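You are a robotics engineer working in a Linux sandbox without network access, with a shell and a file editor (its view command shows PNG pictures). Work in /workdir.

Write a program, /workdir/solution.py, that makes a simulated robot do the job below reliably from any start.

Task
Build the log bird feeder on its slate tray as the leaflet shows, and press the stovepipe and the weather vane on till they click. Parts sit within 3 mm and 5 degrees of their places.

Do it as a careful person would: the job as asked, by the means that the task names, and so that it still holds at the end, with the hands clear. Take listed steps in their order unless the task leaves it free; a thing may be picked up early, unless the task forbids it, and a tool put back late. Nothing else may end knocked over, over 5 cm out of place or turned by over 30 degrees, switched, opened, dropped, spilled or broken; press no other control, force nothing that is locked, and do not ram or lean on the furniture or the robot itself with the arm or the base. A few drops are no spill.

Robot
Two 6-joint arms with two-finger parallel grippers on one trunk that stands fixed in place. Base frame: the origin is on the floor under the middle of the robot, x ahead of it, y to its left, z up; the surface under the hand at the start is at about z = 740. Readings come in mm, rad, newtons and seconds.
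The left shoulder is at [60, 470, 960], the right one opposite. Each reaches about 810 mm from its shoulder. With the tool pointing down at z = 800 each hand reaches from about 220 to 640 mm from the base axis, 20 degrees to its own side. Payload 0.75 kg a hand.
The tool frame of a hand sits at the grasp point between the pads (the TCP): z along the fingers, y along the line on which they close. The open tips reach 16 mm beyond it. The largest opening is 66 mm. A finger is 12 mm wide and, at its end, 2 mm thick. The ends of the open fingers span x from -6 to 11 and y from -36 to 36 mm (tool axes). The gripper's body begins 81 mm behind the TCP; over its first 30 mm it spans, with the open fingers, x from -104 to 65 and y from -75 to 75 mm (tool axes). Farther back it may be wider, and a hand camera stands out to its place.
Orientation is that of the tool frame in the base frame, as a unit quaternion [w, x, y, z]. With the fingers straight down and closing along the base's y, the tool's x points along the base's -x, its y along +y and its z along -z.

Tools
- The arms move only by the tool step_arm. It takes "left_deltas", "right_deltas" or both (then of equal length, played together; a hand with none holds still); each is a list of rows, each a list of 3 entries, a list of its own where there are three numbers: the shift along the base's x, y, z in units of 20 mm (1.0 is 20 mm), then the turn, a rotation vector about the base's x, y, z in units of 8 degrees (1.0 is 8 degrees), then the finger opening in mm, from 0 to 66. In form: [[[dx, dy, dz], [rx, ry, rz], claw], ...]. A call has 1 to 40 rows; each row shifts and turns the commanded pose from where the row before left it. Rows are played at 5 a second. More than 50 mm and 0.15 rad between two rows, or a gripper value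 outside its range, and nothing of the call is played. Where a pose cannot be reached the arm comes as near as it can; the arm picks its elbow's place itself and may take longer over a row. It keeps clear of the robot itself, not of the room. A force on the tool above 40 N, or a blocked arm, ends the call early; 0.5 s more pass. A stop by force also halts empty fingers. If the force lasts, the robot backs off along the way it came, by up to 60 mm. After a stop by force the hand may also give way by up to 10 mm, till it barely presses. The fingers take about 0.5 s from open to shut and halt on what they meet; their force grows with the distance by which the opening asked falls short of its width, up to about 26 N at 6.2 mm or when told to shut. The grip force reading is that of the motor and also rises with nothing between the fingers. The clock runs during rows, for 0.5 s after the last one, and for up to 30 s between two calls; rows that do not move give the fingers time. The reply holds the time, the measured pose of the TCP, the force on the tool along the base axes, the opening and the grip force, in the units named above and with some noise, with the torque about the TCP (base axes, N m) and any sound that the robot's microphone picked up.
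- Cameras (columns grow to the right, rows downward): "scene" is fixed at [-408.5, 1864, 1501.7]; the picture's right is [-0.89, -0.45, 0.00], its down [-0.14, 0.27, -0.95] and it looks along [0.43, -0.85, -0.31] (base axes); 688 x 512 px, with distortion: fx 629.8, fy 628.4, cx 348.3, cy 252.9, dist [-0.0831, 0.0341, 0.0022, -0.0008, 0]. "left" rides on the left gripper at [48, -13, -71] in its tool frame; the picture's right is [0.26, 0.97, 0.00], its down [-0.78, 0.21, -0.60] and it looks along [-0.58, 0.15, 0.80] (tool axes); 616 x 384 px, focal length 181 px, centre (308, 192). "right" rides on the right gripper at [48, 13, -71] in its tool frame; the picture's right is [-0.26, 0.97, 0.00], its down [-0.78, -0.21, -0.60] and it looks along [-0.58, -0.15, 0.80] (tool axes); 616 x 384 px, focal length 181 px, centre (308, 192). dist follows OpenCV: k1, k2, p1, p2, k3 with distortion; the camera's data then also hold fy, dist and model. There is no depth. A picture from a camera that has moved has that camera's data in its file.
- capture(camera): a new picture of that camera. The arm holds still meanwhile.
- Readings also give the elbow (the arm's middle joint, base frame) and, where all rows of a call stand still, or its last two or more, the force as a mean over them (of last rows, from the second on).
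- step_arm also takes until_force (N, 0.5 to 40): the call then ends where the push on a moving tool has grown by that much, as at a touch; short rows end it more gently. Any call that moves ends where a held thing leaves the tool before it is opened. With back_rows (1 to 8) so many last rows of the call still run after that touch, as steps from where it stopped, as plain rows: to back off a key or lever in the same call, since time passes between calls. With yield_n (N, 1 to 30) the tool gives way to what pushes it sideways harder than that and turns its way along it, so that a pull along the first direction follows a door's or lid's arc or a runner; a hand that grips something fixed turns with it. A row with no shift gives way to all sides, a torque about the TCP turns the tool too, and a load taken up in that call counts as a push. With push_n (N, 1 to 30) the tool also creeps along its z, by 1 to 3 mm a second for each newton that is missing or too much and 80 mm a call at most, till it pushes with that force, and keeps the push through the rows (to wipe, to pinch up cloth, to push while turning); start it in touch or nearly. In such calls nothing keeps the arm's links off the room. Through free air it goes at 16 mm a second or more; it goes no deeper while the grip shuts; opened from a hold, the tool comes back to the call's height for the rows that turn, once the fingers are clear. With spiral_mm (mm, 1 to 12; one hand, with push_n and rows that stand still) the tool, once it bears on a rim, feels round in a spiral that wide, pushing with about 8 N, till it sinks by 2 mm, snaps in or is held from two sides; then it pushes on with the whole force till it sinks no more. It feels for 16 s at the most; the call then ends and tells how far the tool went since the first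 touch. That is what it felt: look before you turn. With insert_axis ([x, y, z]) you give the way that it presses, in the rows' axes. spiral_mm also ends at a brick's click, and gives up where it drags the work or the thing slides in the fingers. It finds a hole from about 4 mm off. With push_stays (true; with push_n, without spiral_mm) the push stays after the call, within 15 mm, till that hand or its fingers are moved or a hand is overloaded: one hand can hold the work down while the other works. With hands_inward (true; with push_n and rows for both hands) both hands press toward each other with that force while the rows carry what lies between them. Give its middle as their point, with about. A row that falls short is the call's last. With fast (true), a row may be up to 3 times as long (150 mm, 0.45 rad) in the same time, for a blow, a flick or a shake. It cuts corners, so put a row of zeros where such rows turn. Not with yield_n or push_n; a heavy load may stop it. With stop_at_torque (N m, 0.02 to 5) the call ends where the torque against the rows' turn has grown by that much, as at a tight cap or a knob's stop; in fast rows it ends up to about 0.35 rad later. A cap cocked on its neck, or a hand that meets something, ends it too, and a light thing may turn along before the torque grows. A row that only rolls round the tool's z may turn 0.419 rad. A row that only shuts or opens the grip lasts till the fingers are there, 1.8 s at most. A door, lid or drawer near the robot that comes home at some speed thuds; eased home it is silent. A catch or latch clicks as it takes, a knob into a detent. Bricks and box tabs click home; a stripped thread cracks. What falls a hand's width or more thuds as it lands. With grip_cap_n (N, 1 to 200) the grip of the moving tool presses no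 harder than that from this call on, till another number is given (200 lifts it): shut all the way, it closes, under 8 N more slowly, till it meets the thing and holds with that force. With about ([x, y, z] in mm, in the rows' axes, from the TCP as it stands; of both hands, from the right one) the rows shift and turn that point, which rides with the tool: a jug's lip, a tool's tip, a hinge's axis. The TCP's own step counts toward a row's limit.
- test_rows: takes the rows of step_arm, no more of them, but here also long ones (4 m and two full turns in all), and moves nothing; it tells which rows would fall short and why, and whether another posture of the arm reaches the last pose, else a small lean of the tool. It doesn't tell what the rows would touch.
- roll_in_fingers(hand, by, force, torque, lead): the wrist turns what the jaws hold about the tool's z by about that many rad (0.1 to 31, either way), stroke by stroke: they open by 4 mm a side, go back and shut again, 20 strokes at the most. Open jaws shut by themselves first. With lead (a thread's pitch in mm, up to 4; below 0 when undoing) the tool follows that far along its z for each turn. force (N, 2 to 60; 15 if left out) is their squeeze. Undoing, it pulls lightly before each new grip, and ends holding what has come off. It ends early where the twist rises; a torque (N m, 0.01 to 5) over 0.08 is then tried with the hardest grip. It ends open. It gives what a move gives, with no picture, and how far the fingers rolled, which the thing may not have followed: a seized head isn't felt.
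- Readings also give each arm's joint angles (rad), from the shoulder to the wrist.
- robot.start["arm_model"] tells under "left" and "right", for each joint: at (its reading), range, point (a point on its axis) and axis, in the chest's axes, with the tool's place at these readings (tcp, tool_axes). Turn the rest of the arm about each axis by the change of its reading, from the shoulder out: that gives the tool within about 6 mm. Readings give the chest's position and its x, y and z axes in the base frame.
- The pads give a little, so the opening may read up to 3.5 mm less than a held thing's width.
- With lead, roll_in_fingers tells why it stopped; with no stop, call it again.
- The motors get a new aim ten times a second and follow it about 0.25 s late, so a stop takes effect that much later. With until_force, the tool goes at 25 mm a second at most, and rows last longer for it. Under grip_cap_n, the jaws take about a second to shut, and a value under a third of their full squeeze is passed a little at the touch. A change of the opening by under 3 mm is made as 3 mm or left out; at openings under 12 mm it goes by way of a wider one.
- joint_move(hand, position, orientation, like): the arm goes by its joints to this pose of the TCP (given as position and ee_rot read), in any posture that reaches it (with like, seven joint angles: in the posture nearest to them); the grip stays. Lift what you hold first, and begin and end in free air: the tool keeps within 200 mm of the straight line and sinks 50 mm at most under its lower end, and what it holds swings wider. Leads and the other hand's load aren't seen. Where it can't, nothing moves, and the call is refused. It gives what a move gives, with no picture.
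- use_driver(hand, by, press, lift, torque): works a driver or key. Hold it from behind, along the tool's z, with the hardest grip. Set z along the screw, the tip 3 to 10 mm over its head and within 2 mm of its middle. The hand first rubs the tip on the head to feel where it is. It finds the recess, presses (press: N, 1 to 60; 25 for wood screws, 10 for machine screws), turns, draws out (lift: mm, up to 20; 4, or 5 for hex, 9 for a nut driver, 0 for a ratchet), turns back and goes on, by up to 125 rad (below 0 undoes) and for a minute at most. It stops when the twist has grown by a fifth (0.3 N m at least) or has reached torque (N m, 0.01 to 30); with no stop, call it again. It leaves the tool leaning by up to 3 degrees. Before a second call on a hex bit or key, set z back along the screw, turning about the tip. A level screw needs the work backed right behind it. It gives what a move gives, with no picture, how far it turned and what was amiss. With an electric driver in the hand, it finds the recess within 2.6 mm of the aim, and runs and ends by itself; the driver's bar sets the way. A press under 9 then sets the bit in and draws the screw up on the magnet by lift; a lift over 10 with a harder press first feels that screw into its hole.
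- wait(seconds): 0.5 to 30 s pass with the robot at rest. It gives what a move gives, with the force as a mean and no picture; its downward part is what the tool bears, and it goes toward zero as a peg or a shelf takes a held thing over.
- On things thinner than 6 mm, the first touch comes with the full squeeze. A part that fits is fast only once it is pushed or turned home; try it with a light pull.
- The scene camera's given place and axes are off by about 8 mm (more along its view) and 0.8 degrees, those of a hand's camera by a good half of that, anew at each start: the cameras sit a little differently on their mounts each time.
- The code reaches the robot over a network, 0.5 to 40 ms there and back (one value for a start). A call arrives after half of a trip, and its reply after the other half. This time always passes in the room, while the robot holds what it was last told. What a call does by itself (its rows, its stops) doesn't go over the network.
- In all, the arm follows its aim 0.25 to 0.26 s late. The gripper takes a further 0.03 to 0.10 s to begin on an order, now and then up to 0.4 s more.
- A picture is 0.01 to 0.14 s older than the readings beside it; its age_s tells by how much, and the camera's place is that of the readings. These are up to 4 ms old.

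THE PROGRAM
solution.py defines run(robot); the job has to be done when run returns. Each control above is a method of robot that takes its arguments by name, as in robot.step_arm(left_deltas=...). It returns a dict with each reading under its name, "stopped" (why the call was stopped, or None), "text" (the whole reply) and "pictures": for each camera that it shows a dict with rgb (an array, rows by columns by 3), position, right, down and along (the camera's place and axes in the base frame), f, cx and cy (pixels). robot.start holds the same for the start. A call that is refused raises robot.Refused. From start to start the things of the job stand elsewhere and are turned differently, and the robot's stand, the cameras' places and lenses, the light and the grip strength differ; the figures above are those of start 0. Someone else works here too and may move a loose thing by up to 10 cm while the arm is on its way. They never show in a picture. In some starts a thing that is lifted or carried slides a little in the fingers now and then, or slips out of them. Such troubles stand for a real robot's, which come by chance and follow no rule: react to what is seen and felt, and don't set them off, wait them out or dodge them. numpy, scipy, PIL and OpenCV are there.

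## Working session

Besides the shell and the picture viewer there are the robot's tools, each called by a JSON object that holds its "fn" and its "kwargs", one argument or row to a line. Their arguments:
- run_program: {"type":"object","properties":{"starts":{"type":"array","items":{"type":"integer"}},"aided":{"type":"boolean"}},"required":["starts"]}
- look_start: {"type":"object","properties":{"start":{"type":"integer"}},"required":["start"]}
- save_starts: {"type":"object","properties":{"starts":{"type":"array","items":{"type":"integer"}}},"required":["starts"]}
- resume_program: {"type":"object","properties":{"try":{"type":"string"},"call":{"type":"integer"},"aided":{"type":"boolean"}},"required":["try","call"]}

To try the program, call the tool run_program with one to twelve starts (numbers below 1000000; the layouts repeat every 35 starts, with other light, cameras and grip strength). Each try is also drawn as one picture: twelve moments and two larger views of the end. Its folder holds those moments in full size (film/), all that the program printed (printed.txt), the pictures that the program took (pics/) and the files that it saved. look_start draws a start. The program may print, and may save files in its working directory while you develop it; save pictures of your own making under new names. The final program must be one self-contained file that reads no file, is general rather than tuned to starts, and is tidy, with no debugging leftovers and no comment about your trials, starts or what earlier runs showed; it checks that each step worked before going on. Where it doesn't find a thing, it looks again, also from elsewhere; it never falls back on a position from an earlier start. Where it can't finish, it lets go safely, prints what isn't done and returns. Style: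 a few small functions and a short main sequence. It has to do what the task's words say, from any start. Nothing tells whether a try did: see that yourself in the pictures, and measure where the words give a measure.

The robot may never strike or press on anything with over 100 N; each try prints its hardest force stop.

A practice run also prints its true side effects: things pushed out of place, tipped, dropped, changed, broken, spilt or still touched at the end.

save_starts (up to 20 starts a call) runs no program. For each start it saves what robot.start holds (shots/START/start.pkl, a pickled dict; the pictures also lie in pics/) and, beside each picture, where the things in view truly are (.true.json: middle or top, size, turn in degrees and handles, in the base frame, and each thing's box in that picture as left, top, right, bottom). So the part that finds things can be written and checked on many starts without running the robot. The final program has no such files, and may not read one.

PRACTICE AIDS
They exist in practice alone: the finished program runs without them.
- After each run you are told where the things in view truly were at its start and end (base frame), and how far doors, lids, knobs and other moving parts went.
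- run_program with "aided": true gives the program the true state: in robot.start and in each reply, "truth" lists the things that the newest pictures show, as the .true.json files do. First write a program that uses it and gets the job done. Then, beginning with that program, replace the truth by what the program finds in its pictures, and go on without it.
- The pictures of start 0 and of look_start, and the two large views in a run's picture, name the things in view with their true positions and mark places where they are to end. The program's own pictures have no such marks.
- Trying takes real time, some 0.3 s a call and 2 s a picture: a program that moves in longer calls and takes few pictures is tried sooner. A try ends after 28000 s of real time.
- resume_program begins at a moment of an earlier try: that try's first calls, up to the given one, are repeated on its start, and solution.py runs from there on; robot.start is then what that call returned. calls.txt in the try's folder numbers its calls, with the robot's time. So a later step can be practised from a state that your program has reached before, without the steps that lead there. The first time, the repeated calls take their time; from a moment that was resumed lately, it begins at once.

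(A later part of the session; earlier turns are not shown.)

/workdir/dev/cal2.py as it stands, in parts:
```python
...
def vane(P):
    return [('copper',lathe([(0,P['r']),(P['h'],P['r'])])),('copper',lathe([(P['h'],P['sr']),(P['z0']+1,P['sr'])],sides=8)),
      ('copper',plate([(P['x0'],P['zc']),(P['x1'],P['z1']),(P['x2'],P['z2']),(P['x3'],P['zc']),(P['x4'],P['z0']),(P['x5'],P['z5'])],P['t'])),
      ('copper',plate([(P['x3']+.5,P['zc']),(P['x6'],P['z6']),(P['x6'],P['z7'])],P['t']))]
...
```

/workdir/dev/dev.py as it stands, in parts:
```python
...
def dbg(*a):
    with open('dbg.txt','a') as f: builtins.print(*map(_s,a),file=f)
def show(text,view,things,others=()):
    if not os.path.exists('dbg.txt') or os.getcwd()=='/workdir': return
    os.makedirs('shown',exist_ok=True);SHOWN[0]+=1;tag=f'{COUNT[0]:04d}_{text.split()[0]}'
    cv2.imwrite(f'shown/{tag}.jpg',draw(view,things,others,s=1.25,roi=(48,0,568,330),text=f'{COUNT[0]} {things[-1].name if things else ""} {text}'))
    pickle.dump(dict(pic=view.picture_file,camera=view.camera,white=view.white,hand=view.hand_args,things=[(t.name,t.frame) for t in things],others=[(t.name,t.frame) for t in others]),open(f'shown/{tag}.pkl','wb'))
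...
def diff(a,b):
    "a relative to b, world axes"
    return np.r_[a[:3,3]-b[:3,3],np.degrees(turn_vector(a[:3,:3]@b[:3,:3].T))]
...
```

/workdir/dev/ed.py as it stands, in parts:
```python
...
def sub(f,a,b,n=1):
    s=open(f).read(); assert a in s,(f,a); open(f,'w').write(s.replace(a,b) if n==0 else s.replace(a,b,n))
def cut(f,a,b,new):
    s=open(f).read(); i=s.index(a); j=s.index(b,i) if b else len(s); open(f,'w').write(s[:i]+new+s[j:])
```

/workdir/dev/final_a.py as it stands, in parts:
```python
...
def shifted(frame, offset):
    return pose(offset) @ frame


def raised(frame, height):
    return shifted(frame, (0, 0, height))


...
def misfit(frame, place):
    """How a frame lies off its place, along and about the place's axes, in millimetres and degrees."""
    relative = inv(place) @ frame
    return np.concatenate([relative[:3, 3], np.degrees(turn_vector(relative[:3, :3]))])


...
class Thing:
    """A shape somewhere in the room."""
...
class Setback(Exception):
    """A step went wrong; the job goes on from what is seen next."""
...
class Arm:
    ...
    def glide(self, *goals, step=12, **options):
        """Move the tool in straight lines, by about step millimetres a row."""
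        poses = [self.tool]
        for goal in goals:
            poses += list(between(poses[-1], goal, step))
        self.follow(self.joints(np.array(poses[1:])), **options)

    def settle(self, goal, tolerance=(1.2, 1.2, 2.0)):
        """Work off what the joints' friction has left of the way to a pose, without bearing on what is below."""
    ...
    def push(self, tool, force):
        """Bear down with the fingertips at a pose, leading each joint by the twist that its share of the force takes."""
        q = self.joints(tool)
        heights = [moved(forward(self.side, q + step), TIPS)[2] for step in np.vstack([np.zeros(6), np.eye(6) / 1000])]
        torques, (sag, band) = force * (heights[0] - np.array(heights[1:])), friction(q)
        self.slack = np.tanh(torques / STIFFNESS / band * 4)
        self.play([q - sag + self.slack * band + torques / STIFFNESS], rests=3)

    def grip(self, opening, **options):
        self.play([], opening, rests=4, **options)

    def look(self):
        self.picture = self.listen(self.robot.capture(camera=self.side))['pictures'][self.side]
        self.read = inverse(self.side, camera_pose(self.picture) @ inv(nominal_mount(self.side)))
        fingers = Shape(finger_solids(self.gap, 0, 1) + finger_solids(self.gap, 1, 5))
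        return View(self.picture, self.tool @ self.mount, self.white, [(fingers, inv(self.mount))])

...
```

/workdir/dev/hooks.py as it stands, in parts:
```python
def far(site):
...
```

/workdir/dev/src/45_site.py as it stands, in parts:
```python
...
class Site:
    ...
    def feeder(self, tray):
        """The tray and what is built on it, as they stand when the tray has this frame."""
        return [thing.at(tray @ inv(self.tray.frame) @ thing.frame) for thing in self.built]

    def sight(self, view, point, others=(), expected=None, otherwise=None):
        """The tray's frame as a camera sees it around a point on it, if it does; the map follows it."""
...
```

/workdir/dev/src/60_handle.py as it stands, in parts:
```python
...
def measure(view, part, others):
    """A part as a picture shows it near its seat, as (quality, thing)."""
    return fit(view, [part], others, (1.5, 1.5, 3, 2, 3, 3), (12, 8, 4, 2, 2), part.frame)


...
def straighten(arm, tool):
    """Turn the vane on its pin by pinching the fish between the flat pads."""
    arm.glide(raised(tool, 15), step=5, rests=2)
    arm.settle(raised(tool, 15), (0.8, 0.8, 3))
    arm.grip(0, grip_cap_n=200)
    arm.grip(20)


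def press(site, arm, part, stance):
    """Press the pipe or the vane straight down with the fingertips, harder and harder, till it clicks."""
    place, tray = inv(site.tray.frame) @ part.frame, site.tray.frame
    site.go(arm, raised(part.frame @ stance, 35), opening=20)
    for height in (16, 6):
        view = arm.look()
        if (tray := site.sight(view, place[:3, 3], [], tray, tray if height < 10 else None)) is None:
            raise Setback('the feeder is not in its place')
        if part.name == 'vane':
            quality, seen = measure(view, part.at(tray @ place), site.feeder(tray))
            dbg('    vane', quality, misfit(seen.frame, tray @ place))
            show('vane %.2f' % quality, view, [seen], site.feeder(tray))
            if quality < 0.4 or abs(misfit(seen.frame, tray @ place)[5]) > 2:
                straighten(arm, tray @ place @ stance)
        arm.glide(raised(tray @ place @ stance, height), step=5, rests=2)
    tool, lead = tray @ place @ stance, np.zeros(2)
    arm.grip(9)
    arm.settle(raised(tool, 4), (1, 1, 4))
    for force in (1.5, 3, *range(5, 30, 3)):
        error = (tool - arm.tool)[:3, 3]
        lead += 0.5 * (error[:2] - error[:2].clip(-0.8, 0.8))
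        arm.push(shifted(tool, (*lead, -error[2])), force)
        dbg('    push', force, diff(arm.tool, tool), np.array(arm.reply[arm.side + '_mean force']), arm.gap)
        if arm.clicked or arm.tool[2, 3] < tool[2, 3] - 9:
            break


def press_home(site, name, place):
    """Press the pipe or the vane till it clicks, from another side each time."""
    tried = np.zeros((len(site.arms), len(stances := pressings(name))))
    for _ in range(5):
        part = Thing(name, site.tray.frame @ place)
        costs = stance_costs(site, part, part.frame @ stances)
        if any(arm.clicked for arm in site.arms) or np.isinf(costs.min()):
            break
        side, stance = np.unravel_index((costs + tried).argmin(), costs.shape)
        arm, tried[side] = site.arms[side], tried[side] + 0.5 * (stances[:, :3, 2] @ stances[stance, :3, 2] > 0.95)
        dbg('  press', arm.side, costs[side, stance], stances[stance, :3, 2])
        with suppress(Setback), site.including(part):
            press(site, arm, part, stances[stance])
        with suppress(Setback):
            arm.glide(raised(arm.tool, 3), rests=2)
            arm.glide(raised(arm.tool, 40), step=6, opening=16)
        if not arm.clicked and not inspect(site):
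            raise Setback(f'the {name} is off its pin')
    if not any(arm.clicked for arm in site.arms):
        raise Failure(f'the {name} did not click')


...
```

```bash
cd /workdir && cat dev/src/50_plan.py && cat dev/src/45_site.py
```

```text
# ---------------------------------------------------------------- choosing grasps and routes

WIDTH = {'perch': 12, 'long log': 23.6, 'short log': 23.6, 'red gable': 11.8, 'green gable': 11.8, 'roof': 24, 'pipe': 18,
         'vane': 16}
PITCHES = 0, 12, -12, 22, -22, 30, -30, 37, -37, 43, -43, 49, -49
SLANTS = [side * pitch for pitch in (36, 42, 52, 60, 70, 85, 100, 115, 130, 138) for side in (1, -1)]
HOVER, HANDOVER, EMPTY = 22, 4.0, 5


def opening_for(name):
    return round(WIDTH[name] + 12)


def pinch(point, yaw, roll, pitch, beyond):
    """The tool pose that pinches a point of a part, with the fingertips somewhat beyond it."""
    rotation = spin(Z, yaw) @ spin(X, roll) @ spin(Y, pitch) @ DOWNWARD
    return pose(point - rotation @ (TIPS - beyond * Z), rotation)


def roomy(points):
    """Whether points in the tool's frame keep their distance from the camera and the gripper's body."""
    return norm(points - (48, 0, -71), axis=1).min() > 38 and points[:, 2].min() > -66


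def socket_grasps(name):
    """Pinches of the pipe's or the vane's socket, each with its cost."""
    for yaw, skew, roll, pitch in product((0, 180), (0, 16, -16, 30, -30, 40, -40), (0, 20, -20, 35, -35), SLANTS):
        cost = abs(skew) / 20 + abs(roll) / 5 + (abs(pitch) - 35) / 15 + 6 * (abs(pitch) < 50)
        yield pinch((0, 0, 11), yaw + skew + 90 * (name == 'vane'), roll, pitch, 5.5 - abs(skew) / 16), cost
    for yaw, skew, pitch in product((0, 180) * (name == 'vane'), (0, 16, -16), PITCHES):
        yield pinch((0, 0, 10.5), yaw + skew, 0, pitch, 5), abs(skew) / 40 + (pitch / 45) ** 2


def beam_grasps(name):
    """Pinches across a long part, each with its cost; the last ones serve to set a fallen part upright."""
    height, beyond = {'perch': (-2, 2), 'roof': (-10, 3)}.get(name, (42, 10) if 'gable' in name else (-3, 4))
    spans, skews, rolls = (0, 10, -10), (0,) if name == 'roof' else (0, 15, -15), (0, 10, -10)
    if 'log' in name or name == 'perch':
        spans, skews, rolls = spans + (20, -20, 50, -50), skews + (28, -28), (0, 12, -12, 24, -24, 36, -36)
    if name == 'perch':
        spans, rolls = spans + (35, -35), rolls + (30, -30)
    for span, yaw, skew, roll, pitch in product(spans, (0, 180), skews, rolls, PITCHES):
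        cost = abs(span) / 12 + abs(skew) / 5 + abs(roll) / 6 + (pitch / 45) ** 2
        if cost < (13 if name == 'perch' else 9.5):
            yield pinch((span, 0, height + abs(roll) / 10), yaw + skew, roll, pitch, beyond), cost
    for yaw, pitch in product((0, 180), (0, 12, -12, 22, -22, 37, -37, 43, -43, 49, -49, 55, -55)):
        for span, roll, beyond in product((0, 12, -12, 50, -50) * ('log' in name), (0, 45, -45, 90, -90), (4, -1)):
            yield pinch((span, 0, 0), yaw, roll, pitch, beyond), 6.2 - abs(pitch) / 200 + abs(span) / 25 - beyond / 3
        for slant in (pitch, pitch + 95, pitch - 95) * ('gable' in name):
            yield pinch((0, 0, 26), yaw + 90, 0, slant, 4), 4.5 + abs(slant) / 200


@cache
def grasps(name):
    """The tool poses in a part's frame that hold it, and how much each is to be avoided."""
    options = [(tool, cost) for tool, cost in (socket_grasps if name in PRESSED else beam_grasps)(name)
               if roomy(moved(inv(tool), SHAPES[name].filling))]
    return tuple(np.array(column) for column in zip(*sorted(options, key=itemgetter(1))))


def pressings(name):
    """The tool poses in a part's frame in which the fingertips bear on it from above, on either side of its axis."""
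    height, yaws = (40, range(0, 360, 20)) if name == 'pipe' else (17.7, (0, 180))
    return np.array([pinch((0, 0, height), yaw, 0, pitch, 0) @ pose((4 * np.sign(pitch), 0, 0))
                     for pitch, yaw in product(PITCHES, yaws)])


def likenesses(name, place):
    """The poses in which a part looks the same as in its place."""
    yaws = range(0, 360, 15) if name == 'pipe' else (0, 180) if name in REVERSIBLE else (0,)
    rolls = (0, 12, -12, 24, -24, 36, -36) if name == 'perch' else (0,)
    return np.array([place @ pose(rotation=spin(Z, yaw) @ spin(X, roll)) for yaw, roll in product(yaws, rolls)])


def standoff(tools):
    """Where the hand stops for a last look before it takes a part."""
    return raised(tools @ pose((0, 0, -45)), 15)


def effort(arm, relief, opening, tools, approaches, allowed=2.0):
    """How awkward it is to bring the hand to each pose from its approach; infinite where it cannot be done."""
    cost = np.where(tools[..., 2, 2] < -0.3, 3 * np.maximum(arm.strain(tools), arm.strain(approaches)), np.inf)
    possible, (points, margins) = np.isfinite(cost), hand_points(opening)
    tight, wide = (relief.dip(tools[possible], points, margins + more).clip(0) for more in (0, 1))
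    tight = np.maximum(tight, relief.dip(approaches[possible], points, margins))
    cost[possible] += np.where(tight > allowed, np.inf, 0.15 * tight + 0.05 * wide.clip(0, 25))
    return cost


class Route:
    """The ways of getting a kind of part into its place, at once or by way of free spots on the table."""

    def __init__(self, site, name, place, slide, relief):
        self.site, self.name, self.slide, self.relief = site, name, slide, relief
        self.places = likenesses(name, place)
        self.allowed = 16 if 'log' in name and slide > 40 else 2
        self.grasps, self.costs = grasps(name)
        self.rests = [resting(name, way) for way in RESTS[name] + [spin(Y, 90), spin(Y, -90)] * ('log' in name)]

    def staleness(self, arm):
        """For each grasp, an extra cost that grows each time its like is tried in the same step."""
        axes = [abs(grasp[:3, 2]) for name, hand, grasp in self.site.tried if (name, hand) == (self.name, arm)]
        return 0.6 * np.sum(abs(self.grasps[:, :3, 2]) @ np.reshape(axes, (-1, 3)).T > 0.99, axis=1)

    def placing(self, arm, held, leeway=0):
        """The effort of placing, for each likeness of the place and each of these grasps."""
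        tools = self.site.tray.frame @ self.places[:, None] @ held
        costs = effort(arm, self.relief, opening_for(self.name), tools, raised(tools, self.slide + HOVER), self.allowed + leeway)
        if self.name in PRESSED:  # a camera that is nearly level with the pin cannot tell how far off it is
            costs += (55 - (tools @ arm.mount)[..., 2, 3] + (self.site.tray.frame @ self.places[0])[2, 3]).clip(0) / 3
        return costs + 4 * abs(tools[..., 2, 1]) * (self.name == 'perch')  # its flats should go in upright

    def taking(self, arm, relief, frames, held, allowed=2):
        tools = frames[..., None, :, :] @ held
        return effort(arm, relief, opening_for(self.name), tools, standoff(tools), allowed)

    @cached_property
    def finish(self):
        """For each arm and grasp, the cost of placing with it; crooked grasps will not do."""
        result, square = {}, self.costs < 4
        for arm in self.site.arms:
            result[arm] = np.full(len(self.costs), np.inf)
            result[arm][square] = self.placing(arm, self.grasps[square]).min(axis=0) + (self.costs + self.staleness(arm))[square]
        return result

    @cached_property
    def spots(self):
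        """Free places on the table where the part could be set down."""
        random, middle = np.random.default_rng([len(self.site.built), self.site.attempt]), self.site.tray.frame[1, 3]
        draws = random.uniform((270, middle - 400, 0, 1 - len(self.rests)), (650, middle + 400, 360, len(self.rests)), (8000, 4))
        spots = np.array([pose((x, y, 0), spin(Z, yaw)) @ self.rests[max(int(way), 0)] for x, y, yaw, way in draws])
        return spots[self.relief.free(spots, self.name) & self.site.on_table(spots, self.name, 35)][:600]

    @cached_property
    def onward(self):
        """For each spot, the cost of getting the part from there into its place."""
        tables, cost = {}, np.full(len(self.spots), np.inf)
        handy = np.hstack([np.flatnonzero((rest @ self.grasps)[:, 2, 2] < -0.5)[:60] for rest in self.rests])
        for arm, finish in self.finish.items():
            chosen = np.union1d(np.argsort(finish + self.costs)[:24], handy)
            tables[arm] = chosen, self.taking(arm, self.relief, self.spots, self.grasps[chosen])
        for _ in range(3):
            for arm, (chosen, table) in tables.items():
                rest = np.minimum(self.finish[arm][chosen], (table + cost[:, None]).min(axis=0) + HANDOVER)
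                cost = np.minimum(cost, (table + self.costs[chosen] + rest).min(axis=1))
        return cost

    def staging(self, arm, held, allowed=2):
        """The cost of going on by way of each spot, for each of these grasps; a part that stands tall may fall."""
        tallness = (self.spots[:, 2, 3] - self.rests[0][2, 3]).clip(0) / 8
        rest = self.onward.clip(0, 100) + tallness + HANDOVER
        return self.taking(arm, self.relief, self.spots, held, allowed) + rest[:, None]

    def start(self, parts, direct=True, ignored=()):
        """The best first move with one of the parts, as (part, arm, grasp), or None."""
        picks = {}
        for part in parts:
            relief = Relief(self.site.besides(part, *ignored))
            for arm in self.site.arms:
                picks[part, arm] = self.taking(arm, relief, part.frame, self.grasps) + self.costs + self.staleness(arm)
        totals = {key: costs + (self.finish[key[1]] if direct else np.inf) for key, costs in picks.items()}
        if min(total.min() for total in totals.values()) > HANDOVER + 3:
            for key in sorted(picks, key=lambda key: picks[key].min())[:4]:
                chosen = np.argsort(picks[key])[:40]
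                staged = picks[key][chosen] + self.staging(key[1], self.grasps[chosen]).min(axis=0)
                totals[key][chosen] = np.minimum(totals[key][chosen], staged)
        best = min(totals, key=lambda key: totals[key].min())
        dbg('  start', self.name, best[0].heart, best[1].side, 'cost %.1f' % totals[best].min(), 'grasp %.1f' % self.costs[totals[best].argmin()], 'direct' if np.isclose(totals[best].min(), (picks[best] + self.finish[best[1]])[totals[best].argmin()]) else 'staged')
        return (*best, self.grasps[totals[best].argmin()]) if totals[best].min() < 100 else None

    def place(self, arm):
        """The pose on the tray in which the held part can go into its place, or None."""
        held = inv(arm.load.frame)
        costs = self.placing(arm, held[None], leeway=3)[:, 0]
        askew = self.name in PINNED and (abs(held[1, 1]) < 0.85 or abs(moved(held, TIPS)[0]) > 32)
        awkward = self.name in PRESSED and costs.min() > HANDOVER and costs.min() > self.staging(arm, held[None]).min()
        return None if askew or awkward or np.isinf(costs.min()) else self.places[costs.argmin()]

    def spot(self, arm, apart):
        """The best spot to set the held part down on, perhaps well apart from the other things, or None."""
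        hearts = np.array([thing.heart for thing in self.site.besides()])
        crowding = 0.2 * apart * (160 - norm(self.spots[:, None, :2, 3] - hearts[:, :2], axis=2).min(axis=1)).clip(0)
        for allowed in (2, 12, 60):
            costs = self.staging(arm, inv(arm.load.frame)[None], allowed)[:, 0] + crowding
            if costs.min() < (100 if allowed == 2 else np.inf):
                return self.spots[costs.argmin()]
        return None


def route_for(site, name, *gone):
    """The route of a part: to the next place if its kind is due, else to the last place of its kind."""
    steps = STEPS[len(site.built) - 1:]
    index = 0 if steps[0][0] == name else max(index for index, step in enumerate(steps) if step[0] == name)
    coming = [Thing(kind, site.tray.frame @ place) for kind, place, _ in steps[:index]]
    return Route(site, *steps[index], Relief(site.besides(*gone) + coming))


def misplaced(site, part):
    """Whether a loose part lies on the tray, or where the growing feeder will make it hard to take."""
    if part.name == 'leaflet' or norm((part.heart - site.tray.heart)[:2]) > 260:
        return False
    last = max(index for index, step in enumerate(STEPS) if step[0] == part.name)
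    feeder = [Thing(kind, site.tray.frame @ place) for kind, place, _ in STEPS[:last]]
    fixed, (held, costs) = [thing for thing in site.besides() if thing.name in ('tray', 'leaflet')], grasps(part.name)
    tools = part.frame @ held
    now, later = (min((effort(arm, relief, opening_for(part.name), tools, standoff(tools)) + costs).min() for arm in site.arms)
                  for relief in (Relief(fixed + site.built), Relief(fixed + feeder)))
    return site.tray.holds(part.heart, 8) or later >= max(now + 3, 9)


def hindrances(site, parts):
    """The loose things that are in the way of the hand that would take one of the parts, the worst first."""
    others = [thing for thing in site.loose if thing.name != 'leaflet' and thing not in parts]
    if not (move := route_for(site, parts[0].name).start(parts, ignored=others)):
        return []
    tool = move[0].frame @ move[2]
    tools, (points, margins) = np.array([tool, standoff(tool)]), hand_points(opening_for(parts[0].name))
    return sorted(others, key=lambda other: -Relief([other]).dip(tools, points, margins).max())[:3]


def tow(site, log):
    """How to steer a log nearer by one of its notches, as (arm, tool pose in its frame, shift), or None."""
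    relief, options = Relief(site.besides(log)), []
    leans = np.array([pinch((0, 0, 0), *angles, 0) for angles in product(range(0, 360, 5), range(-45, 46, 6), range(-52, 53, 4))])
    for arm, end in product(site.arms, (1, -1)):
        ahead = end * spin(Z, heading(log.frame)) @ X
        notch = log.heart + (log.shape.high[0] - 22) * ahead + 9 * Z
        tools = shifted(leans, notch)
        costs = effort(arm, relief, 0, tools, standoff(tools)) + 3 * leans[:, 2, 2]
        tools, costs = tools[np.argsort(costs)[:120]], np.sort(costs)[:120]
        for swerve, length in product((0, 18, -18, 35, -35), (25, 40, 70, 100)):
            shift = length * spin(Z, swerve) @ ahead
            before, after = norm(np.array([notch, notch + shift]) - shoulder(arm.side), axis=1)
            trailing = pose(notch + shift, spin(Z, swerve * length / 150)) @ pose(-notch) @ log.frame
            track = between(log.frame, trailing, 35)
            if after < before - 10 and relief.free(track, log.name).all() and site.on_table(track, log.name, 0)[-1]:
                way = np.array([shifted(tools, share * shift) for share in (0.25, 0.5, 0.75, 1)])
                totals = costs + effort(arm, relief, 0, way, raised(way, 50)).max(axis=0) + after / 10
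                options.append((totals.min(), arm, inv(log.frame) @ tools[totals.argmin()], shift))
    best = min(options, key=merit, default=(np.inf,))
    return best[1:] if np.isfinite(best[0]) else None
# ---------------------------------------------------------------- keeping track of the table

class Site:
    """What is known of the table: the tray with what is built on it, and the things that lie around."""

    def __init__(self, arms, tray):
        self.arms, self.built, self.loose = arms, [Thing('tray', tray)], []
        self.lost, self.doubted, self.tried, self.attempt = [], [], [], 0
        self.edge = tray[0, 3] - FOREGROUND

    @property
    def tray(self):
        return self.built[0]

    @property
    def due(self):
        """The leaflet's next step."""
        return STEPS[len(self.built) - 1]

    def besides(self, *things):
        return [thing for thing in self.built + self.loose if thing not in things]

    def on_table(self, frames, name, margin):
        """Whether a part in each of the frames keeps this far from the table's near edge."""
        return (frames[:, 0, :3] @ SHAPES[name].corners.T + frames[:, 0, 3:]).min(axis=1) > self.edge + margin

    @contextmanager
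    def including(self, part):
        """Reckon for a while with a part that is neither loose nor built yet."""
        self.loose.append(part)
        try:
            yield
        finally:
            self.loose.remove(part)

    def feeder(self, tray):
        """The tray and what is built on it, as they stand when the tray has this frame."""
        return [thing.at(tray @ inv(self.tray.frame) @ thing.frame) for thing in self.built]

    def sight(self, view, point, others=(), expected=None, otherwise=None):
        """The tray's frame as a camera sees it around a point on it, if it does; the map follows it."""
        tray = level(self.tray.frame if expected is None else expected)
        motion, found = align(view, self.feeder(tray), [*self.loose, *others], tray @ pose(point),
                              (3, 3, 0.25, 0.25, 0.25, 0.7), (12, 8, 4, 2, 2))
        dbg('    sight %.2f' % found, diff(motion @ tray @ pose(point), tray @ pose(point)))
        show('sight %.2f' % found, view, self.feeder(motion @ tray), [*self.loose, *others])
        if found < 0.35:
            return otherwise
        tray = motion @ tray
        if abs(misfit(level(tray), self.tray.frame)).max() > 1.5:
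            self.built = self.feeder(level(tray))
        return tray

    def refind_tray(self):
        """Look for the tray from above, with a free hand."""
        for arm, roll in product(self.arms, (0, 70, -70)):
            view = None if arm.load else self.look_at(arm, self.tray.heart, [(330, roll)])
            seen = view and spot_tray(view, [self.tray.frame], self.feeder)
            if seen is not None and self.sight(view, np.zeros(3), [], seen) is not None:
                return
        raise Failure('the tray is no longer seen')

    def missing(self):
        return KIT - Counter(thing.name for thing in self.built + self.loose)

    def go(self, arm, goal, **options):
        """Swing one arm to a pose, with the other one out of its way."""
        relief = Relief(self.besides())
        for other in self.arms:
            if other is not arm:
                other.park(relief)
        arm.swing(goal, relief, **options)

    def lose(self, thing):
        dbg('    lost', thing.name, thing.heart)
        self.loose = [other for other in self.loose if other is not thing]
        self.lost.append(thing)
        self.doubted.append(thing.heart)

    def credit(self, thing):
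        """How far a find is to be trusted, in view of those at its place that came to nothing."""
        return 0.8 ** sum(norm(thing.heart - point) < 25 for point in self.doubted)

    def refresh(self, view, *skipped):
        """Follow up the loose things that a picture should show and does not."""
        for thing in [thing for thing in self.loose if thing not in skipped and thing.name != 'leaflet']:
            if norm(thing.heart - view.camera[:3, 3]) < 330:
                suits, share = agreement(view, thing, self.besides(thing))
                if share > 0.7 and suits < 0.3:
                    dbg('    refresh', thing.name, thing.heart, suits, share)
                    self.refind(view, thing)

    def refind(self, view, thing):
        """Look for a loose thing around its last place; gives it as found, or None."""
        for quality, seen in find([view], thing.name, self.besides(thing), centre=thing.heart, reach=130, tumbled=True):
            dbg('    refound', thing.name, seen.heart, quality)
            if quality > 0.5:
                self.loose[self.loose.index(thing)] = seen
                return seen
        return self.lose(thing)

    def look_at(self, arm, point, stances):
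        """A picture of a point from the first stance that the hand can take, or None."""
        relief, (points, margins) = Relief(self.besides()), hand_points(66)
        for goal in (arm.viewpoint(point, *stance) for stance in stances):
            if goal is not None and relief.dip(goal, points, margins + 2) < 0:
                self.go(arm, goal, opening=66)
                return arm.look()
        return None

    def views(self, targets, distance):
        """Pictures of points on the table, each given with a roll of the hand and taken by the nearer arm."""
        views = [self.look_at(arm, np.array([x, y, TABLE]), [(distance, roll * SIGN[arm.side])])
                 for arm in sorted(self.arms, key=lambda arm: arm.parked) for (x, y), roll in targets if y * SIGN[arm.side] >= 0]
        return [view for view in views if view is not None]

    def rounds(self):
        """Sets of pictures, each with the quality that a find must have: first where things were lost, then everywhere."""
        for thing, (distance, roll) in product(self.lost, ((250, 0), (330, 80))):
            yield self.views([(thing.heart[:2], roll)], distance), 0.5
        middle = self.tray.frame[1, 3]
        spots = [(300, 370, 0), (310, 130, 0), (480, 400, -40), (650, 390, 0), (620, 150, 0), (510, 250, 60)]
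        for distance, twist, needed in ((270, 0, 0.47), (310, 70, 0.42), (230, -70, 0.3)):
            targets = [((x, middle + sign * y), roll + twist) for sign in (1, -1) for x, y, roll in spots]
            yield self.views(targets + [((310, middle), twist - 40), ((650, middle), twist + 40)], distance), needed

    def search(self, names, tumbled=True):
        """Look round till all things of these kinds are known, or all views are tried."""
        rounds = self.rounds()
        while any(name in names for name in self.missing()):
            views, needed = next(rounds, (None, None))
            if views is None:
                break
            for view in views:
                self.refresh(view)
            for name, count in self.missing().items():
                fits = [(quality * self.credit(seen), seen)
                        for quality, seen in find(views, name, self.besides(), count + 1, tumbled=tumbled)]
                dbg('   search', name, len(views), [(round(quality, 2), seen.heart[:2].round().tolist()) for quality, seen in fits])
                bar = needed + 0.2 * ('log' in name and not tumbled)
                self.loose += [seen for quality, seen in sorted(fits, key=merit, reverse=True)[:count] if quality > bar]
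        self.lost = []
```

```bash
cd /workdir && cp -r dev/src dev/src_ctx13 && cat dev/build.py && grep -n "vane" dev/src/15_parts.py && grep -n "push\|press\|vane" runs/047_start4200/dbg.txt | tail -30
```

```text
"""python dev/build.py final | dev [state] [upto]"""
import sys,glob,re
if sys.argv[1]=='final':
    parts=[open(f).read().strip('\n') for f in sorted(glob.glob('/workdir/dev/src/*.py'))]
    s='\n\n\n'.join(parts)+'\n'
    s=''.join(l for l in s.splitlines(True) if not re.match(r'\s*(dbg|show)\(',l))
    assert 'dbg' not in s and 'show(' not in s
    compile(s,'solution.py','exec')
    open('/workdir/solution.py','w').write(s);print(len(s.splitlines()),'lines; longest',max(map(len,s.splitlines())))
else:
    import shutil,os,time
    snap='/workdir/dev/snap/%d'%time.time();os.makedirs(snap)
    shutil.copytree('/workdir/dev/src',snap+'/src');open(snap+'/dev.py','w').write(open('/workdir/dev/dev.py').read().replace('/workdir/dev/src',snap+'/src'))
    shutil.copy('/workdir/dev/hooks.py',snap)
    state=sys.argv[2] if len(sys.argv)>2 and sys.argv[2]!='-' else None
    upto=int(sys.argv[3]) if len(sys.argv)>3 else 19
    open('/workdir/solution.py','w').write(f"import sys\nsys.path.insert(0,{snap!r})\nfrom dev import *\ndef run(robot):\n    dev_run(robot,{state!r},{upto},{sys.argv[4] if len(sys.argv)>4 else None!r})\n")
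28:def vane_solids():
70:    'vane': vane_solids(),
75:               'pipe': 1, 'vane': 1})
78:PRESSED = 'pipe', 'vane'
82:RESTS['vane'] += [spin(X, 90) @ spin(Z, roll) for roll in (0, 180, -16, 16, 164, 196)]
98:    yield 'vane', pose((-35, 0, 161), spin(Z, 90)), 10
11:   search vane 14 ((0.83 (550.00 -487.00)) (0.20 (229.00 -560.00)))
450:  press left -0.73 [0.6 -0.2 -0.7]
456:    push 1.50 [-1.4 -0.4 0.4 -0.2 0.2 -0.0] [-8.6 10.7 1.8] 9.50
457:    push 3 [-0.1 -0.4 -0.5 -0.3 0.0 0.1] [-10.5 12.6 6.6] 10.10
458:    push 5 [0.6 -0.7 -1.0 -0.1 -0.1 -0.1] [-8.9 10.4 10.0] 10.40
460:    push 8 [1.9 -0.4 -2.0 -0.3 -0.5 0.2] [7.5 -9.1 19.7] 11.00
461:STEP 18 vane call 542 t 1880 cpu 118
462:  start vane [550.4 -486.7 747.8] right cost 6.9 grasp 1.1 staged
472:  start vane [339.8 -93.9 748.9] right cost 0.9 grasp 0.4 direct
474:  SETBACK the vane has moved
475:  start vane [337.0 -92.6 748.9] right cost 1.3 grasp 0.6 direct
490:  press right -0.87 [0.5 -0.0 -0.9]
492:    vane 0.86 [0.1 0.5 0.4 0.0 -0.6 0.5]
494:    vane 0.87 [-0.1 0.6 0.2 -0.0 0.1 0.7]
496:    push 1.50 [-0.3 -0.7 1.5 0.1 0.1 0.1] [9.4 5.7 11.1] 10.70
497:    push 3 [-0.5 -0.8 1.3 0.2 -0.0 0.3] [9.1 5.8 14.2] 10.60
498:    push 5 [-0.5 -0.9 1.3 0.2 0.2 0.0] [1.5 -1.1 12.8] 10.60
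499:    push 8 [-0.8 -1.7 0.7 0.2 0.1 0.0] [6.3 3.6 17.9] 10.60
501:    push 11 [-0.6 -2.2 -0.5 -0.0 0.2 -0.1] [9.0 5.9 21.7] 9.80
506:  final vane 0.91 [-0.1 -0.2 -0.4 -0.2 0.2 3.6]
510:  final vane 0.79 [0.9 0.1 -0.1 -0.2 -0.6 4.7]
```

```bash
cd /workdir/dev && cat > e_.py <<'EOF'
from ed import *
cut('60_handle', 'def press(site, arm, part, stance):', 'def press_home(', '''def twist(site, view, vane, tray):
    """By how many degrees a picture shows the vane turned from its place; not a number if it is hidden."""
    quality, seen = measure(view, vane.at(tray @ inv(site.tray.frame) @ vane.frame), site.feeder(tray))
    dbg('    vane', quality, misfit(seen.frame, tray @ site.due[1]))
    show('vane %.2f' % quality, view, [seen], site.feeder(tray))
    return abs(misfit(seen.frame, tray @ site.due[1])[5]) if quality > 0.4 else np.nan


def press(site, arm, part, stance, allowed):
    """Press the pipe or the vane straight down with the fingertips, harder and harder, till it clicks or turns too far."""
    place, tray = inv(site.tray.frame) @ part.frame, site.tray.frame
    site.go(arm, raised(part.frame @ stance, 35), opening=20)
    for height in (16, 6):
        view = arm.look()
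        if (tray := site.sight(view, place[:3, 3], [], tray, tray if height < 10 else None)) is None:
            raise Setback('the feeder is not in its place')
        if part.name == 'vane' and not twist(site, view, part.at(tray @ place), tray) < 2:
            straighten(arm, tray @ place @ stance)
        arm.glide(raised(tray @ place @ stance, height), step=5, rests=2)
    tool, lead = tray @ place @ stance, np.zeros(2)
    arm.grip(9)
    arm.settle(raised(tool, 4), (1, 1, 4))
    for force in (1.5, 3, *range(5, 30, 3)):
        if part.name == 'vane' and twist(site, arm.look(), part.at(tray @ place), tray) > allowed:
            break
        error = (tool - arm.tool)[:3, 3]
        lead += 0.5 * (error[:2] - error[:2].clip(-0.8, 0.8))
        arm.push(shifted(tool, (*lead, -error[2])), force)
        dbg('    push', force, diff(arm.tool, tool), np.array(arm.reply[arm.side + '_mean force']), arm.gap)
        if arm.clicked or arm.tool[2, 3] < tool[2, 3] - 9:
            break
    dbg('    after', part.name == 'vane' and twist(site, arm.look(), part.at(tray @ place), tray))


''')
sub('60_handle', "vane.at(tray @ inv(site.tray.frame) @ vane.frame)", "vane")
sub('60_handle', "misfit(seen.frame, tray @ site.due[1]))", "misfit(seen.frame, vane.frame))")
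sub('60_handle', "misfit(seen.frame, tray @ site.due[1])[5]", "misfit(seen.frame, vane.frame)[5]")
sub('60_handle', "    for _ in range(5):\n        part = Thing(name, site.tray.frame @ place)", "    for allowed in (20, 3, 3.5, 4, np.inf, np.inf, np.inf):\n        part = Thing(name, site.tray.frame @ place)")
sub('60_handle', "press(site, arm, part, stances[stance])", "press(site, arm, part, stances[stance], allowed)")
EOF
cat ed.py; python e_.py && cd .. && python dev/build.py dev /workdir/runs/047_start4200/state18.pkl && grep -n "def twist" -A45 dev/src/60_handle.py | head -70
```

```text
import os
os.chdir('/workdir/dev/src')
def sub(f,a,b,n=1):
    s=open(f).read(); assert a in s,(f,a); open(f,'w').write(s.replace(a,b) if n==0 else s.replace(a,b,n))
def cut(f,a,b,new):
    s=open(f).read(); i=s.index(a); j=s.index(b,i) if b else len(s); open(f,'w').write(s[:i]+new+s[j:])Traceback (most recent call last):
  File "/workdir/dev/e_.py", line 2, in <module>
    cut('60_handle', 'def press(site, arm, part, stance):', 'def press_home(', '''def twist(site, view, vane, tray):
    ~~~^^^^^^^^^^^^^^^^^^^^^^^^^^^^^^^^^^^^^^^^^^^^^^^^^^^^^^^^^^^^^^^^^^^^^^^^^^^^^^^^^^^^^^^^^^^^^^^^^^^^^^^^^^^^^
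        """By how many degrees a picture shows the vane turned from its place; not a number if it is hidden."""
        ^^^^^^^^^^^^^^^^^^^^^^^^^^^^^^^^^^^^^^^^^^^^^^^^^^^^^^^^^^^^^^^^^^^^^^^^^^^^^^^^^^^^^^^^^^^^^^^^^^^^^^^
    ...<31 lines>...
    
    
    ''')
    ^^^^
  File "/workdir/dev/ed.py", line 6, in cut
    s=open(f).read(); i=s.index(a); j=s.index(b,i) if b else len(s); open(f,'w').write(s[:i]+new+s[j:])
      ~~~~^^^
FileNotFoundError: [Errno 2] No such file or directory: '60_handle'
```

```bash
cd /workdir/dev && diff -r src src_ctx13 && echo same; sed -i "s/'60_handle'/'60_handle.py'/g" e_.py && python e_.py && cd .. && python dev/build.py dev /workdir/runs/047_start4200/state18.pkl && diff dev/src/60_handle.py dev/src_ctx13/60_handle.py
```

```text
same
331,340c331,332
< def twist(site, view, vane, tray):
<     """By how many degrees a picture shows the vane turned from its place; not a number if it is hidden."""
<     quality, seen = measure(view, vane, site.feeder(tray))
<     dbg('    vane', quality, misfit(seen.frame, vane.frame))
<     show('vane %.2f' % quality, view, [seen], site.feeder(tray))
<     return abs(misfit(seen.frame, vane.frame)[5]) if quality > 0.4 else np.nan
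< 
< 
< def press(site, arm, part, stance, allowed):
<     """Press the pipe or the vane straight down with the fingertips, harder and harder, till it clicks or turns too far."""
---
> def press(site, arm, part, stance):
>     """Press the pipe or the vane straight down with the fingertips, harder and harder, till it clicks."""
347,348c339,344
<         if part.name == 'vane' and not twist(site, view, part.at(tray @ place), tray) < 2:
<             straighten(arm, tray @ place @ stance)
---
>         if part.name == 'vane':
>             quality, seen = measure(view, part.at(tray @ place), site.feeder(tray))
>             dbg('    vane', quality, misfit(seen.frame, tray @ place))
>             show('vane %.2f' % quality, view, [seen], site.feeder(tray))
>             if quality < 0.4 or abs(misfit(seen.frame, tray @ place)[5]) > 2:
>                 straighten(arm, tray @ place @ stance)
354,355d349
<         if part.name == 'vane' and twist(site, arm.look(), part.at(tray @ place), tray) > allowed:
<             break
362d355
<     dbg('    after', part.name == 'vane' and twist(site, arm.look(), part.at(tray @ place), tray))
368c361
<     for allowed in (20, 3, 3.5, 4, np.inf, np.inf, np.inf):
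---
>     for _ in range(5):
377c370
<             press(site, arm, part, stances[stance], allowed)
---
>             press(site, arm, part, stances[stance])
```

{"fn": "resume_program", "kwargs": {
  "try": "047_start4200",
  "call": 542
}}

```text
start 4200: the program ran to its end; ended at 1372 s after 65 calls; force stops 0; side effects: none; picture: runs/049_start4200/film.png
truly, at the start (base frame, mm): birch perch middle [348.0, -11.0, 746.0], turned -175.0 degrees; birch perch middle [645.0, -123.0, 746.0], turned -91.0 degrees; long log middle [316.0, 353.0, 752.0], turned -72.0 degrees; long log middle [388.0, 350.0, 752.0], turned -94.0 degrees; short log middle [340.0, 234.0, 752.0], turned 178.0 degrees; short log middle [319.0, 80.0, 752.0], turned 108.0 degrees; long log middle [437.0, 363.0, 752.0], turned -95.0 degrees; long log middle [491.0, 365.0, 752.0], turned -92.0 degrees; short log middle [436.0, 204.0, 752.0], turned -90.0 degrees; short log middle [518.0, 217.0, 752.0], turned -47.0 degrees; long log middle [562.0, 489.0, 752.0], turned -159.0 degrees; long log middle [657.0, 404.0, 752.0], turned -3.0 degrees; short log middle [647.0, 322.0, 752.0], turned -179.0 degrees; short log middle [634.0, 120.0, 752.0], turned 101.0 degrees; red gable middle [504.0, -202.0, 789.0], turned -83.0 degrees; green gable middle [593.0, -194.0, 789.0], turned -91.0 degrees
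truly, at the end (base frame, mm): birch perch middle [508.0, -96.0, 776.0], turned 179.0 degrees; birch perch middle [509.0, 90.0, 776.0], turned 180.0 degrees; long log middle [474.0, -4.0, 789.0], turned 90.0 degrees; long log middle [544.0, -4.0, 789.0], turned -90.0 degrees; short log middle [510.0, 41.0, 778.0], turned 0.0 degrees; short log middle [509.0, -49.0, 778.0], turned 0.0 degrees; long log middle [473.0, -2.0, 766.0], turned -90.0 degrees; long log middle [544.0, -3.0, 766.0], turned 89.0 degrees; short log middle [509.0, -49.0, 801.0], turned 0.0 degrees; short log middle [510.0, 41.0, 801.0], turned 0.0 degrees; long log middle [544.0, -3.0, 813.0], turned -90.0 degrees; long log middle [475.0, -4.0, 813.0], turned -90.0 degrees; short log middle [509.0, -49.0, 825.0], turned 179.0 degrees; short log middle [510.0, 42.0, 825.0], turned -179.0 degrees; red gable middle [474.0, -4.0, 875.0], turned -90.0 degrees; green gable middle [544.0, -4.0, 875.0], turned -90.0 degrees
```

```bash
cd /workdir; grep -n "push\|press\|vane\|after" runs/049_start4200/dbg.txt | tail -40
```

```text
1:STEP 18 vane call 542 t 0 cpu 0
2:  start vane [550.4 -486.7 747.8] right cost 6.9 grasp 1.1 staged
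12:  start vane [341.0 -95.1 748.9] right cost 0.9 grasp 0.4 direct
14:  SETBACK the vane has moved
15:  start vane [338.8 -95.5 748.9] right cost 1.4 grasp 0.6 direct
29:  press right -0.87 [0.5 -0.0 -0.9]
31:    vane 0.85 [0.4 -0.1 -0.1 0.3 0.1 1.1]
33:    vane 0.93 [0.7 -0.2 1.0 0.5 -0.8 1.8]
35:    vane 0.79 [1.0 0.0 0.8 0.3 -0.9 2.2]
36:    push 1.50 [-0.2 -1.0 2.7 -0.1 0.2 0.2] [0.4 -0.4 5.4] 9.40
37:    vane 0.74 [1.0 0.1 1.0 0.4 -1.1 2.2]
38:    push 3 [0.3 -0.9 2.5 0.0 -0.0 0.0] [1.6 -0.5 11.3] 9.40
39:    vane 0.71 [0.9 0.0 0.6 1.0 1.3 1.9]
40:    push 5 [-0.3 -1.0 2.6 -0.1 -0.0 0.2] [-4.5 -4.8 9.4] 9.40
41:    vane 0.68 [1.0 -0.1 0.7 0.4 -1.0 2.1]
42:    push 8 [-0.1 -0.9 2.3 -0.1 0.2 0.1] [5.0 1.9 17.4] 9.20
43:    vane 0.63 [1.2 -0.4 0.4 0.4 -1.1 1.8]
44:    push 11 [-0.1 -1.0 2.1 -0.1 0.0 0.0] [1.1 -1.5 19.5] 9.40
45:    vane 0.73 [1.1 -0.2 0.7 0.6 -0.9 2.3]
47:    push 14 [-0.2 -0.9 1.1 -0.3 0.1 -0.0] [-0.8 -2.9 21.1] 9.40
48:    vane 0.75 [0.4 -0.1 -0.1 0.5 -0.9 2.1]
49:    after 2.12
54:  final vane 0.86 [-0.2 -0.4 -0.1 -0.1 0.2 1.8]
58:  final vane 0.77 [0.5 -0.2 0.1 -0.2 -0.2 2.6]
```

```bash
cd /workdir/dev && cat > e_.py <<'EOF'
from ed import *
sub('60_handle.py', "    dbg('    after', part.name == 'vane' and twist(site, arm.look(), part.at(tray @ place), tray))\n", "")
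sub('60_handle.py', "for allowed in (20, 3, 3.5, 4, np.inf, np.inf, np.inf):", "for allowed in (0.1, 0.1, 3.6, np.inf, np.inf, np.inf):")
sub('60_handle.py', "        if part.name == 'vane' and twist(site, arm.look(), part.at(tray @ place), tray) > allowed:", "        if part.name == 'vane' and force > 3 and twist(site, arm.look(), part.at(tray @ place), tray) > allowed:")
EOF
python e_.py && cd .. && python dev/build.py dev /workdir/runs/047_start4200/state18.pkl
```

```text
(no output)
```

{"fn": "resume_program", "kwargs": {
  "try": "047_start4200",
  "call": 542
}}

```text
start 4200: the program ran to its end; ended at 1478 s after 119 calls; force stops 0; side effects: none; picture: runs/050_start4200/film.png
truly, at the start (base frame, mm): birch perch middle [348.0, -11.0, 746.0], turned -175.0 degrees; birch perch middle [645.0, -123.0, 746.0], turned -91.0 degrees; long log middle [316.0, 353.0, 752.0], turned -72.0 degrees; long log middle [388.0, 350.0, 752.0], turned -94.0 degrees; short log middle [340.0, 234.0, 752.0], turned 178.0 degrees; short log middle [319.0, 80.0, 752.0], turned 108.0 degrees; long log middle [437.0, 363.0, 752.0], turned -95.0 degrees; long log middle [491.0, 365.0, 752.0], turned -92.0 degrees; short log middle [436.0, 204.0, 752.0], turned -90.0 degrees; short log middle [518.0, 217.0, 752.0], turned -47.0 degrees; long log middle [562.0, 489.0, 752.0], turned -159.0 degrees; long log middle [657.0, 404.0, 752.0], turned -3.0 degrees; short log middle [647.0, 322.0, 752.0], turned -179.0 degrees; short log middle [634.0, 120.0, 752.0], turned 101.0 degrees; red gable middle [504.0, -202.0, 789.0], turned -83.0 degrees; green gable middle [593.0, -194.0, 789.0], turned -91.0 degrees
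truly, at the end (base frame, mm): birch perch middle [508.0, -96.0, 776.0], turned 179.0 degrees; birch perch middle [509.0, 90.0, 776.0], turned 180.0 degrees; long log middle [474.0, -4.0, 789.0], turned 90.0 degrees; long log middle [544.0, -4.0, 789.0], turned -90.0 degrees; short log middle [510.0, 41.0, 778.0], turned 0.0 degrees; short log middle [509.0, -49.0, 778.0], turned 0.0 degrees; long log middle [473.0, -2.0, 766.0], turned -90.0 degrees; long log middle [544.0, -3.0, 766.0], turned 89.0 degrees; short log middle [509.0, -49.0, 801.0], turned 0.0 degrees; short log middle [510.0, 41.0, 801.0], turned 0.0 degrees; long log middle [544.0, -3.0, 813.0], turned -90.0 degrees; long log middle [475.0, -4.0, 813.0], turned -90.0 degrees; short log middle [509.0, -49.0, 825.0], turned 180.0 degrees; short log middle [510.0, 42.0, 825.0], turned -179.0 degrees; red gable middle [474.0, -2.0, 875.0], turned -89.0 degrees; green gable middle [544.0, -4.0, 875.0], turned -90.0 degrees
```

```bash
cd /workdir; grep -n "push\|press\|vane\|after\|SETB\|inspect" runs/050_start4200/dbg.txt | tail -60
```

```text
1:STEP 18 vane call 542 t 0 cpu 0
2:  start vane [550.4 -486.7 747.8] right cost 6.9 grasp 1.1 staged
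12:  start vane [340.6 -95.0 748.9] right cost 0.9 grasp 0.4 direct
14:  SETBACK the vane has moved
15:  start vane [337.9 -96.7 748.9] right cost 1.3 grasp 0.6 direct
30:  press right -0.87 [0.5 -0.0 -0.9]
32:    vane 0.82 [0.3 -0.2 1.0 -0.5 0.3 0.7]
34:    vane 0.86 [0.5 0.3 0.2 -0.0 0.6 0.4]
37:    push 1.50 [-0.6 1.1 3.3 0.2 0.1 -0.2] [10.9 9.0 11.2] 9.40
38:    push 3 [-0.6 1.1 3.1 0.3 -0.1 0.2] [11.2 8.2 14.4] 9.40
39:    vane 0.71 [1.0 -0.1 0.5 0.0 -1.0 1.3]
41:    inspect 0.79 [0.5 -0.5 1.3 -0.2 0.1 1.7]
42:  press left -0.80 [-0.6 0.0 -0.8]
44:    vane 0.92 [0.3 -0.2 0.0 -0.0 -1.0 1.3]
46:    vane 0.88 [0.0 -0.3 0.8 -0.4 -0.5 1.6]
50:    push 1.50 [0.6 0.5 2.9 0.1 -0.2 0.2] [-14.7 12.8 1.7] 9.50
51:    push 3 [0.6 0.5 2.6 -0.1 0.2 0.2] [-3.7 5.7 10.7] 9.50
52:    vane 0.81 [-0.5 -1.1 1.1 0.4 -0.5 2.0]
54:    inspect 0.81 [-0.0 -0.7 1.1 -0.3 0.8 0.2]
55:  press right -0.66 [0.8 -0.0 -0.7]
57:    vane 0.81 [0.2 -0.2 1.1 -0.4 0.8 0.2]
59:    vane 0.76 [0.5 -0.2 1.4 -0.0 -0.2 1.3]
63:    push 1.50 [-1.8 1.0 4.1 0.1 -0.4 0.3] [6.0 4.5 5.7] 8.50
64:    push 3 [-1.8 0.8 3.9 0.1 -0.2 0.4] [1.5 1.4 8.3] 8.40
65:    vane 0.46 [1.2 0.1 2.7 -0.6 -0.1 5.1]
67:    inspect 0.80 [0.9 0.0 1.0 -0.5 0.1 5.5]
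71:    inspect 0.85 [0.2 -0.6 0.3 -1.4 0.3 4.6]
72:  press right -0.87 [0.5 -0.0 -0.9]
74:    vane 0.68 [0.8 0.7 0.3 -0.3 -0.7 4.9]
78:    vane 0.93 [0.7 -0.3 0.4 0.8 -1.0 2.6]
82:    push 1.50 [-0.4 0.8 2.9 0.3 -0.2 0.2] [10.9 7.8 12.1] 10.60
83:    push 3 [-0.5 0.7 2.8 0.3 -0.2 0.2] [7.6 5.5 13.0] 10.40
84:    vane 0.75 [1.0 -0.1 0.7 0.3 -0.8 0.4]
85:    push 5 [-0.4 0.7 2.7 0.3 -0.2 0.2] [11.4 8.4 17.3] 10.40
86:    vane 0.74 [0.9 -0.2 0.4 0.3 -0.6 0.4]
87:    push 8 [-0.5 0.6 2.5 0.4 -0.1 0.2] [3.6 3.2 16.1] 10.40
88:    vane 0.74 [1.0 -0.1 1.8 0.4 -0.8 0.2]
90:    push 11 [-0.8 0.2 1.6 0.2 0.1 0.2] [7.7 5.9 20.3] 10.40
95:  final vane 0.83 [-0.2 -0.4 -0.3 -0.4 0.3 -0.3]
99:  final vane 0.80 [0.5 -0.4 0.0 -0.4 -0.3 0.2]
```

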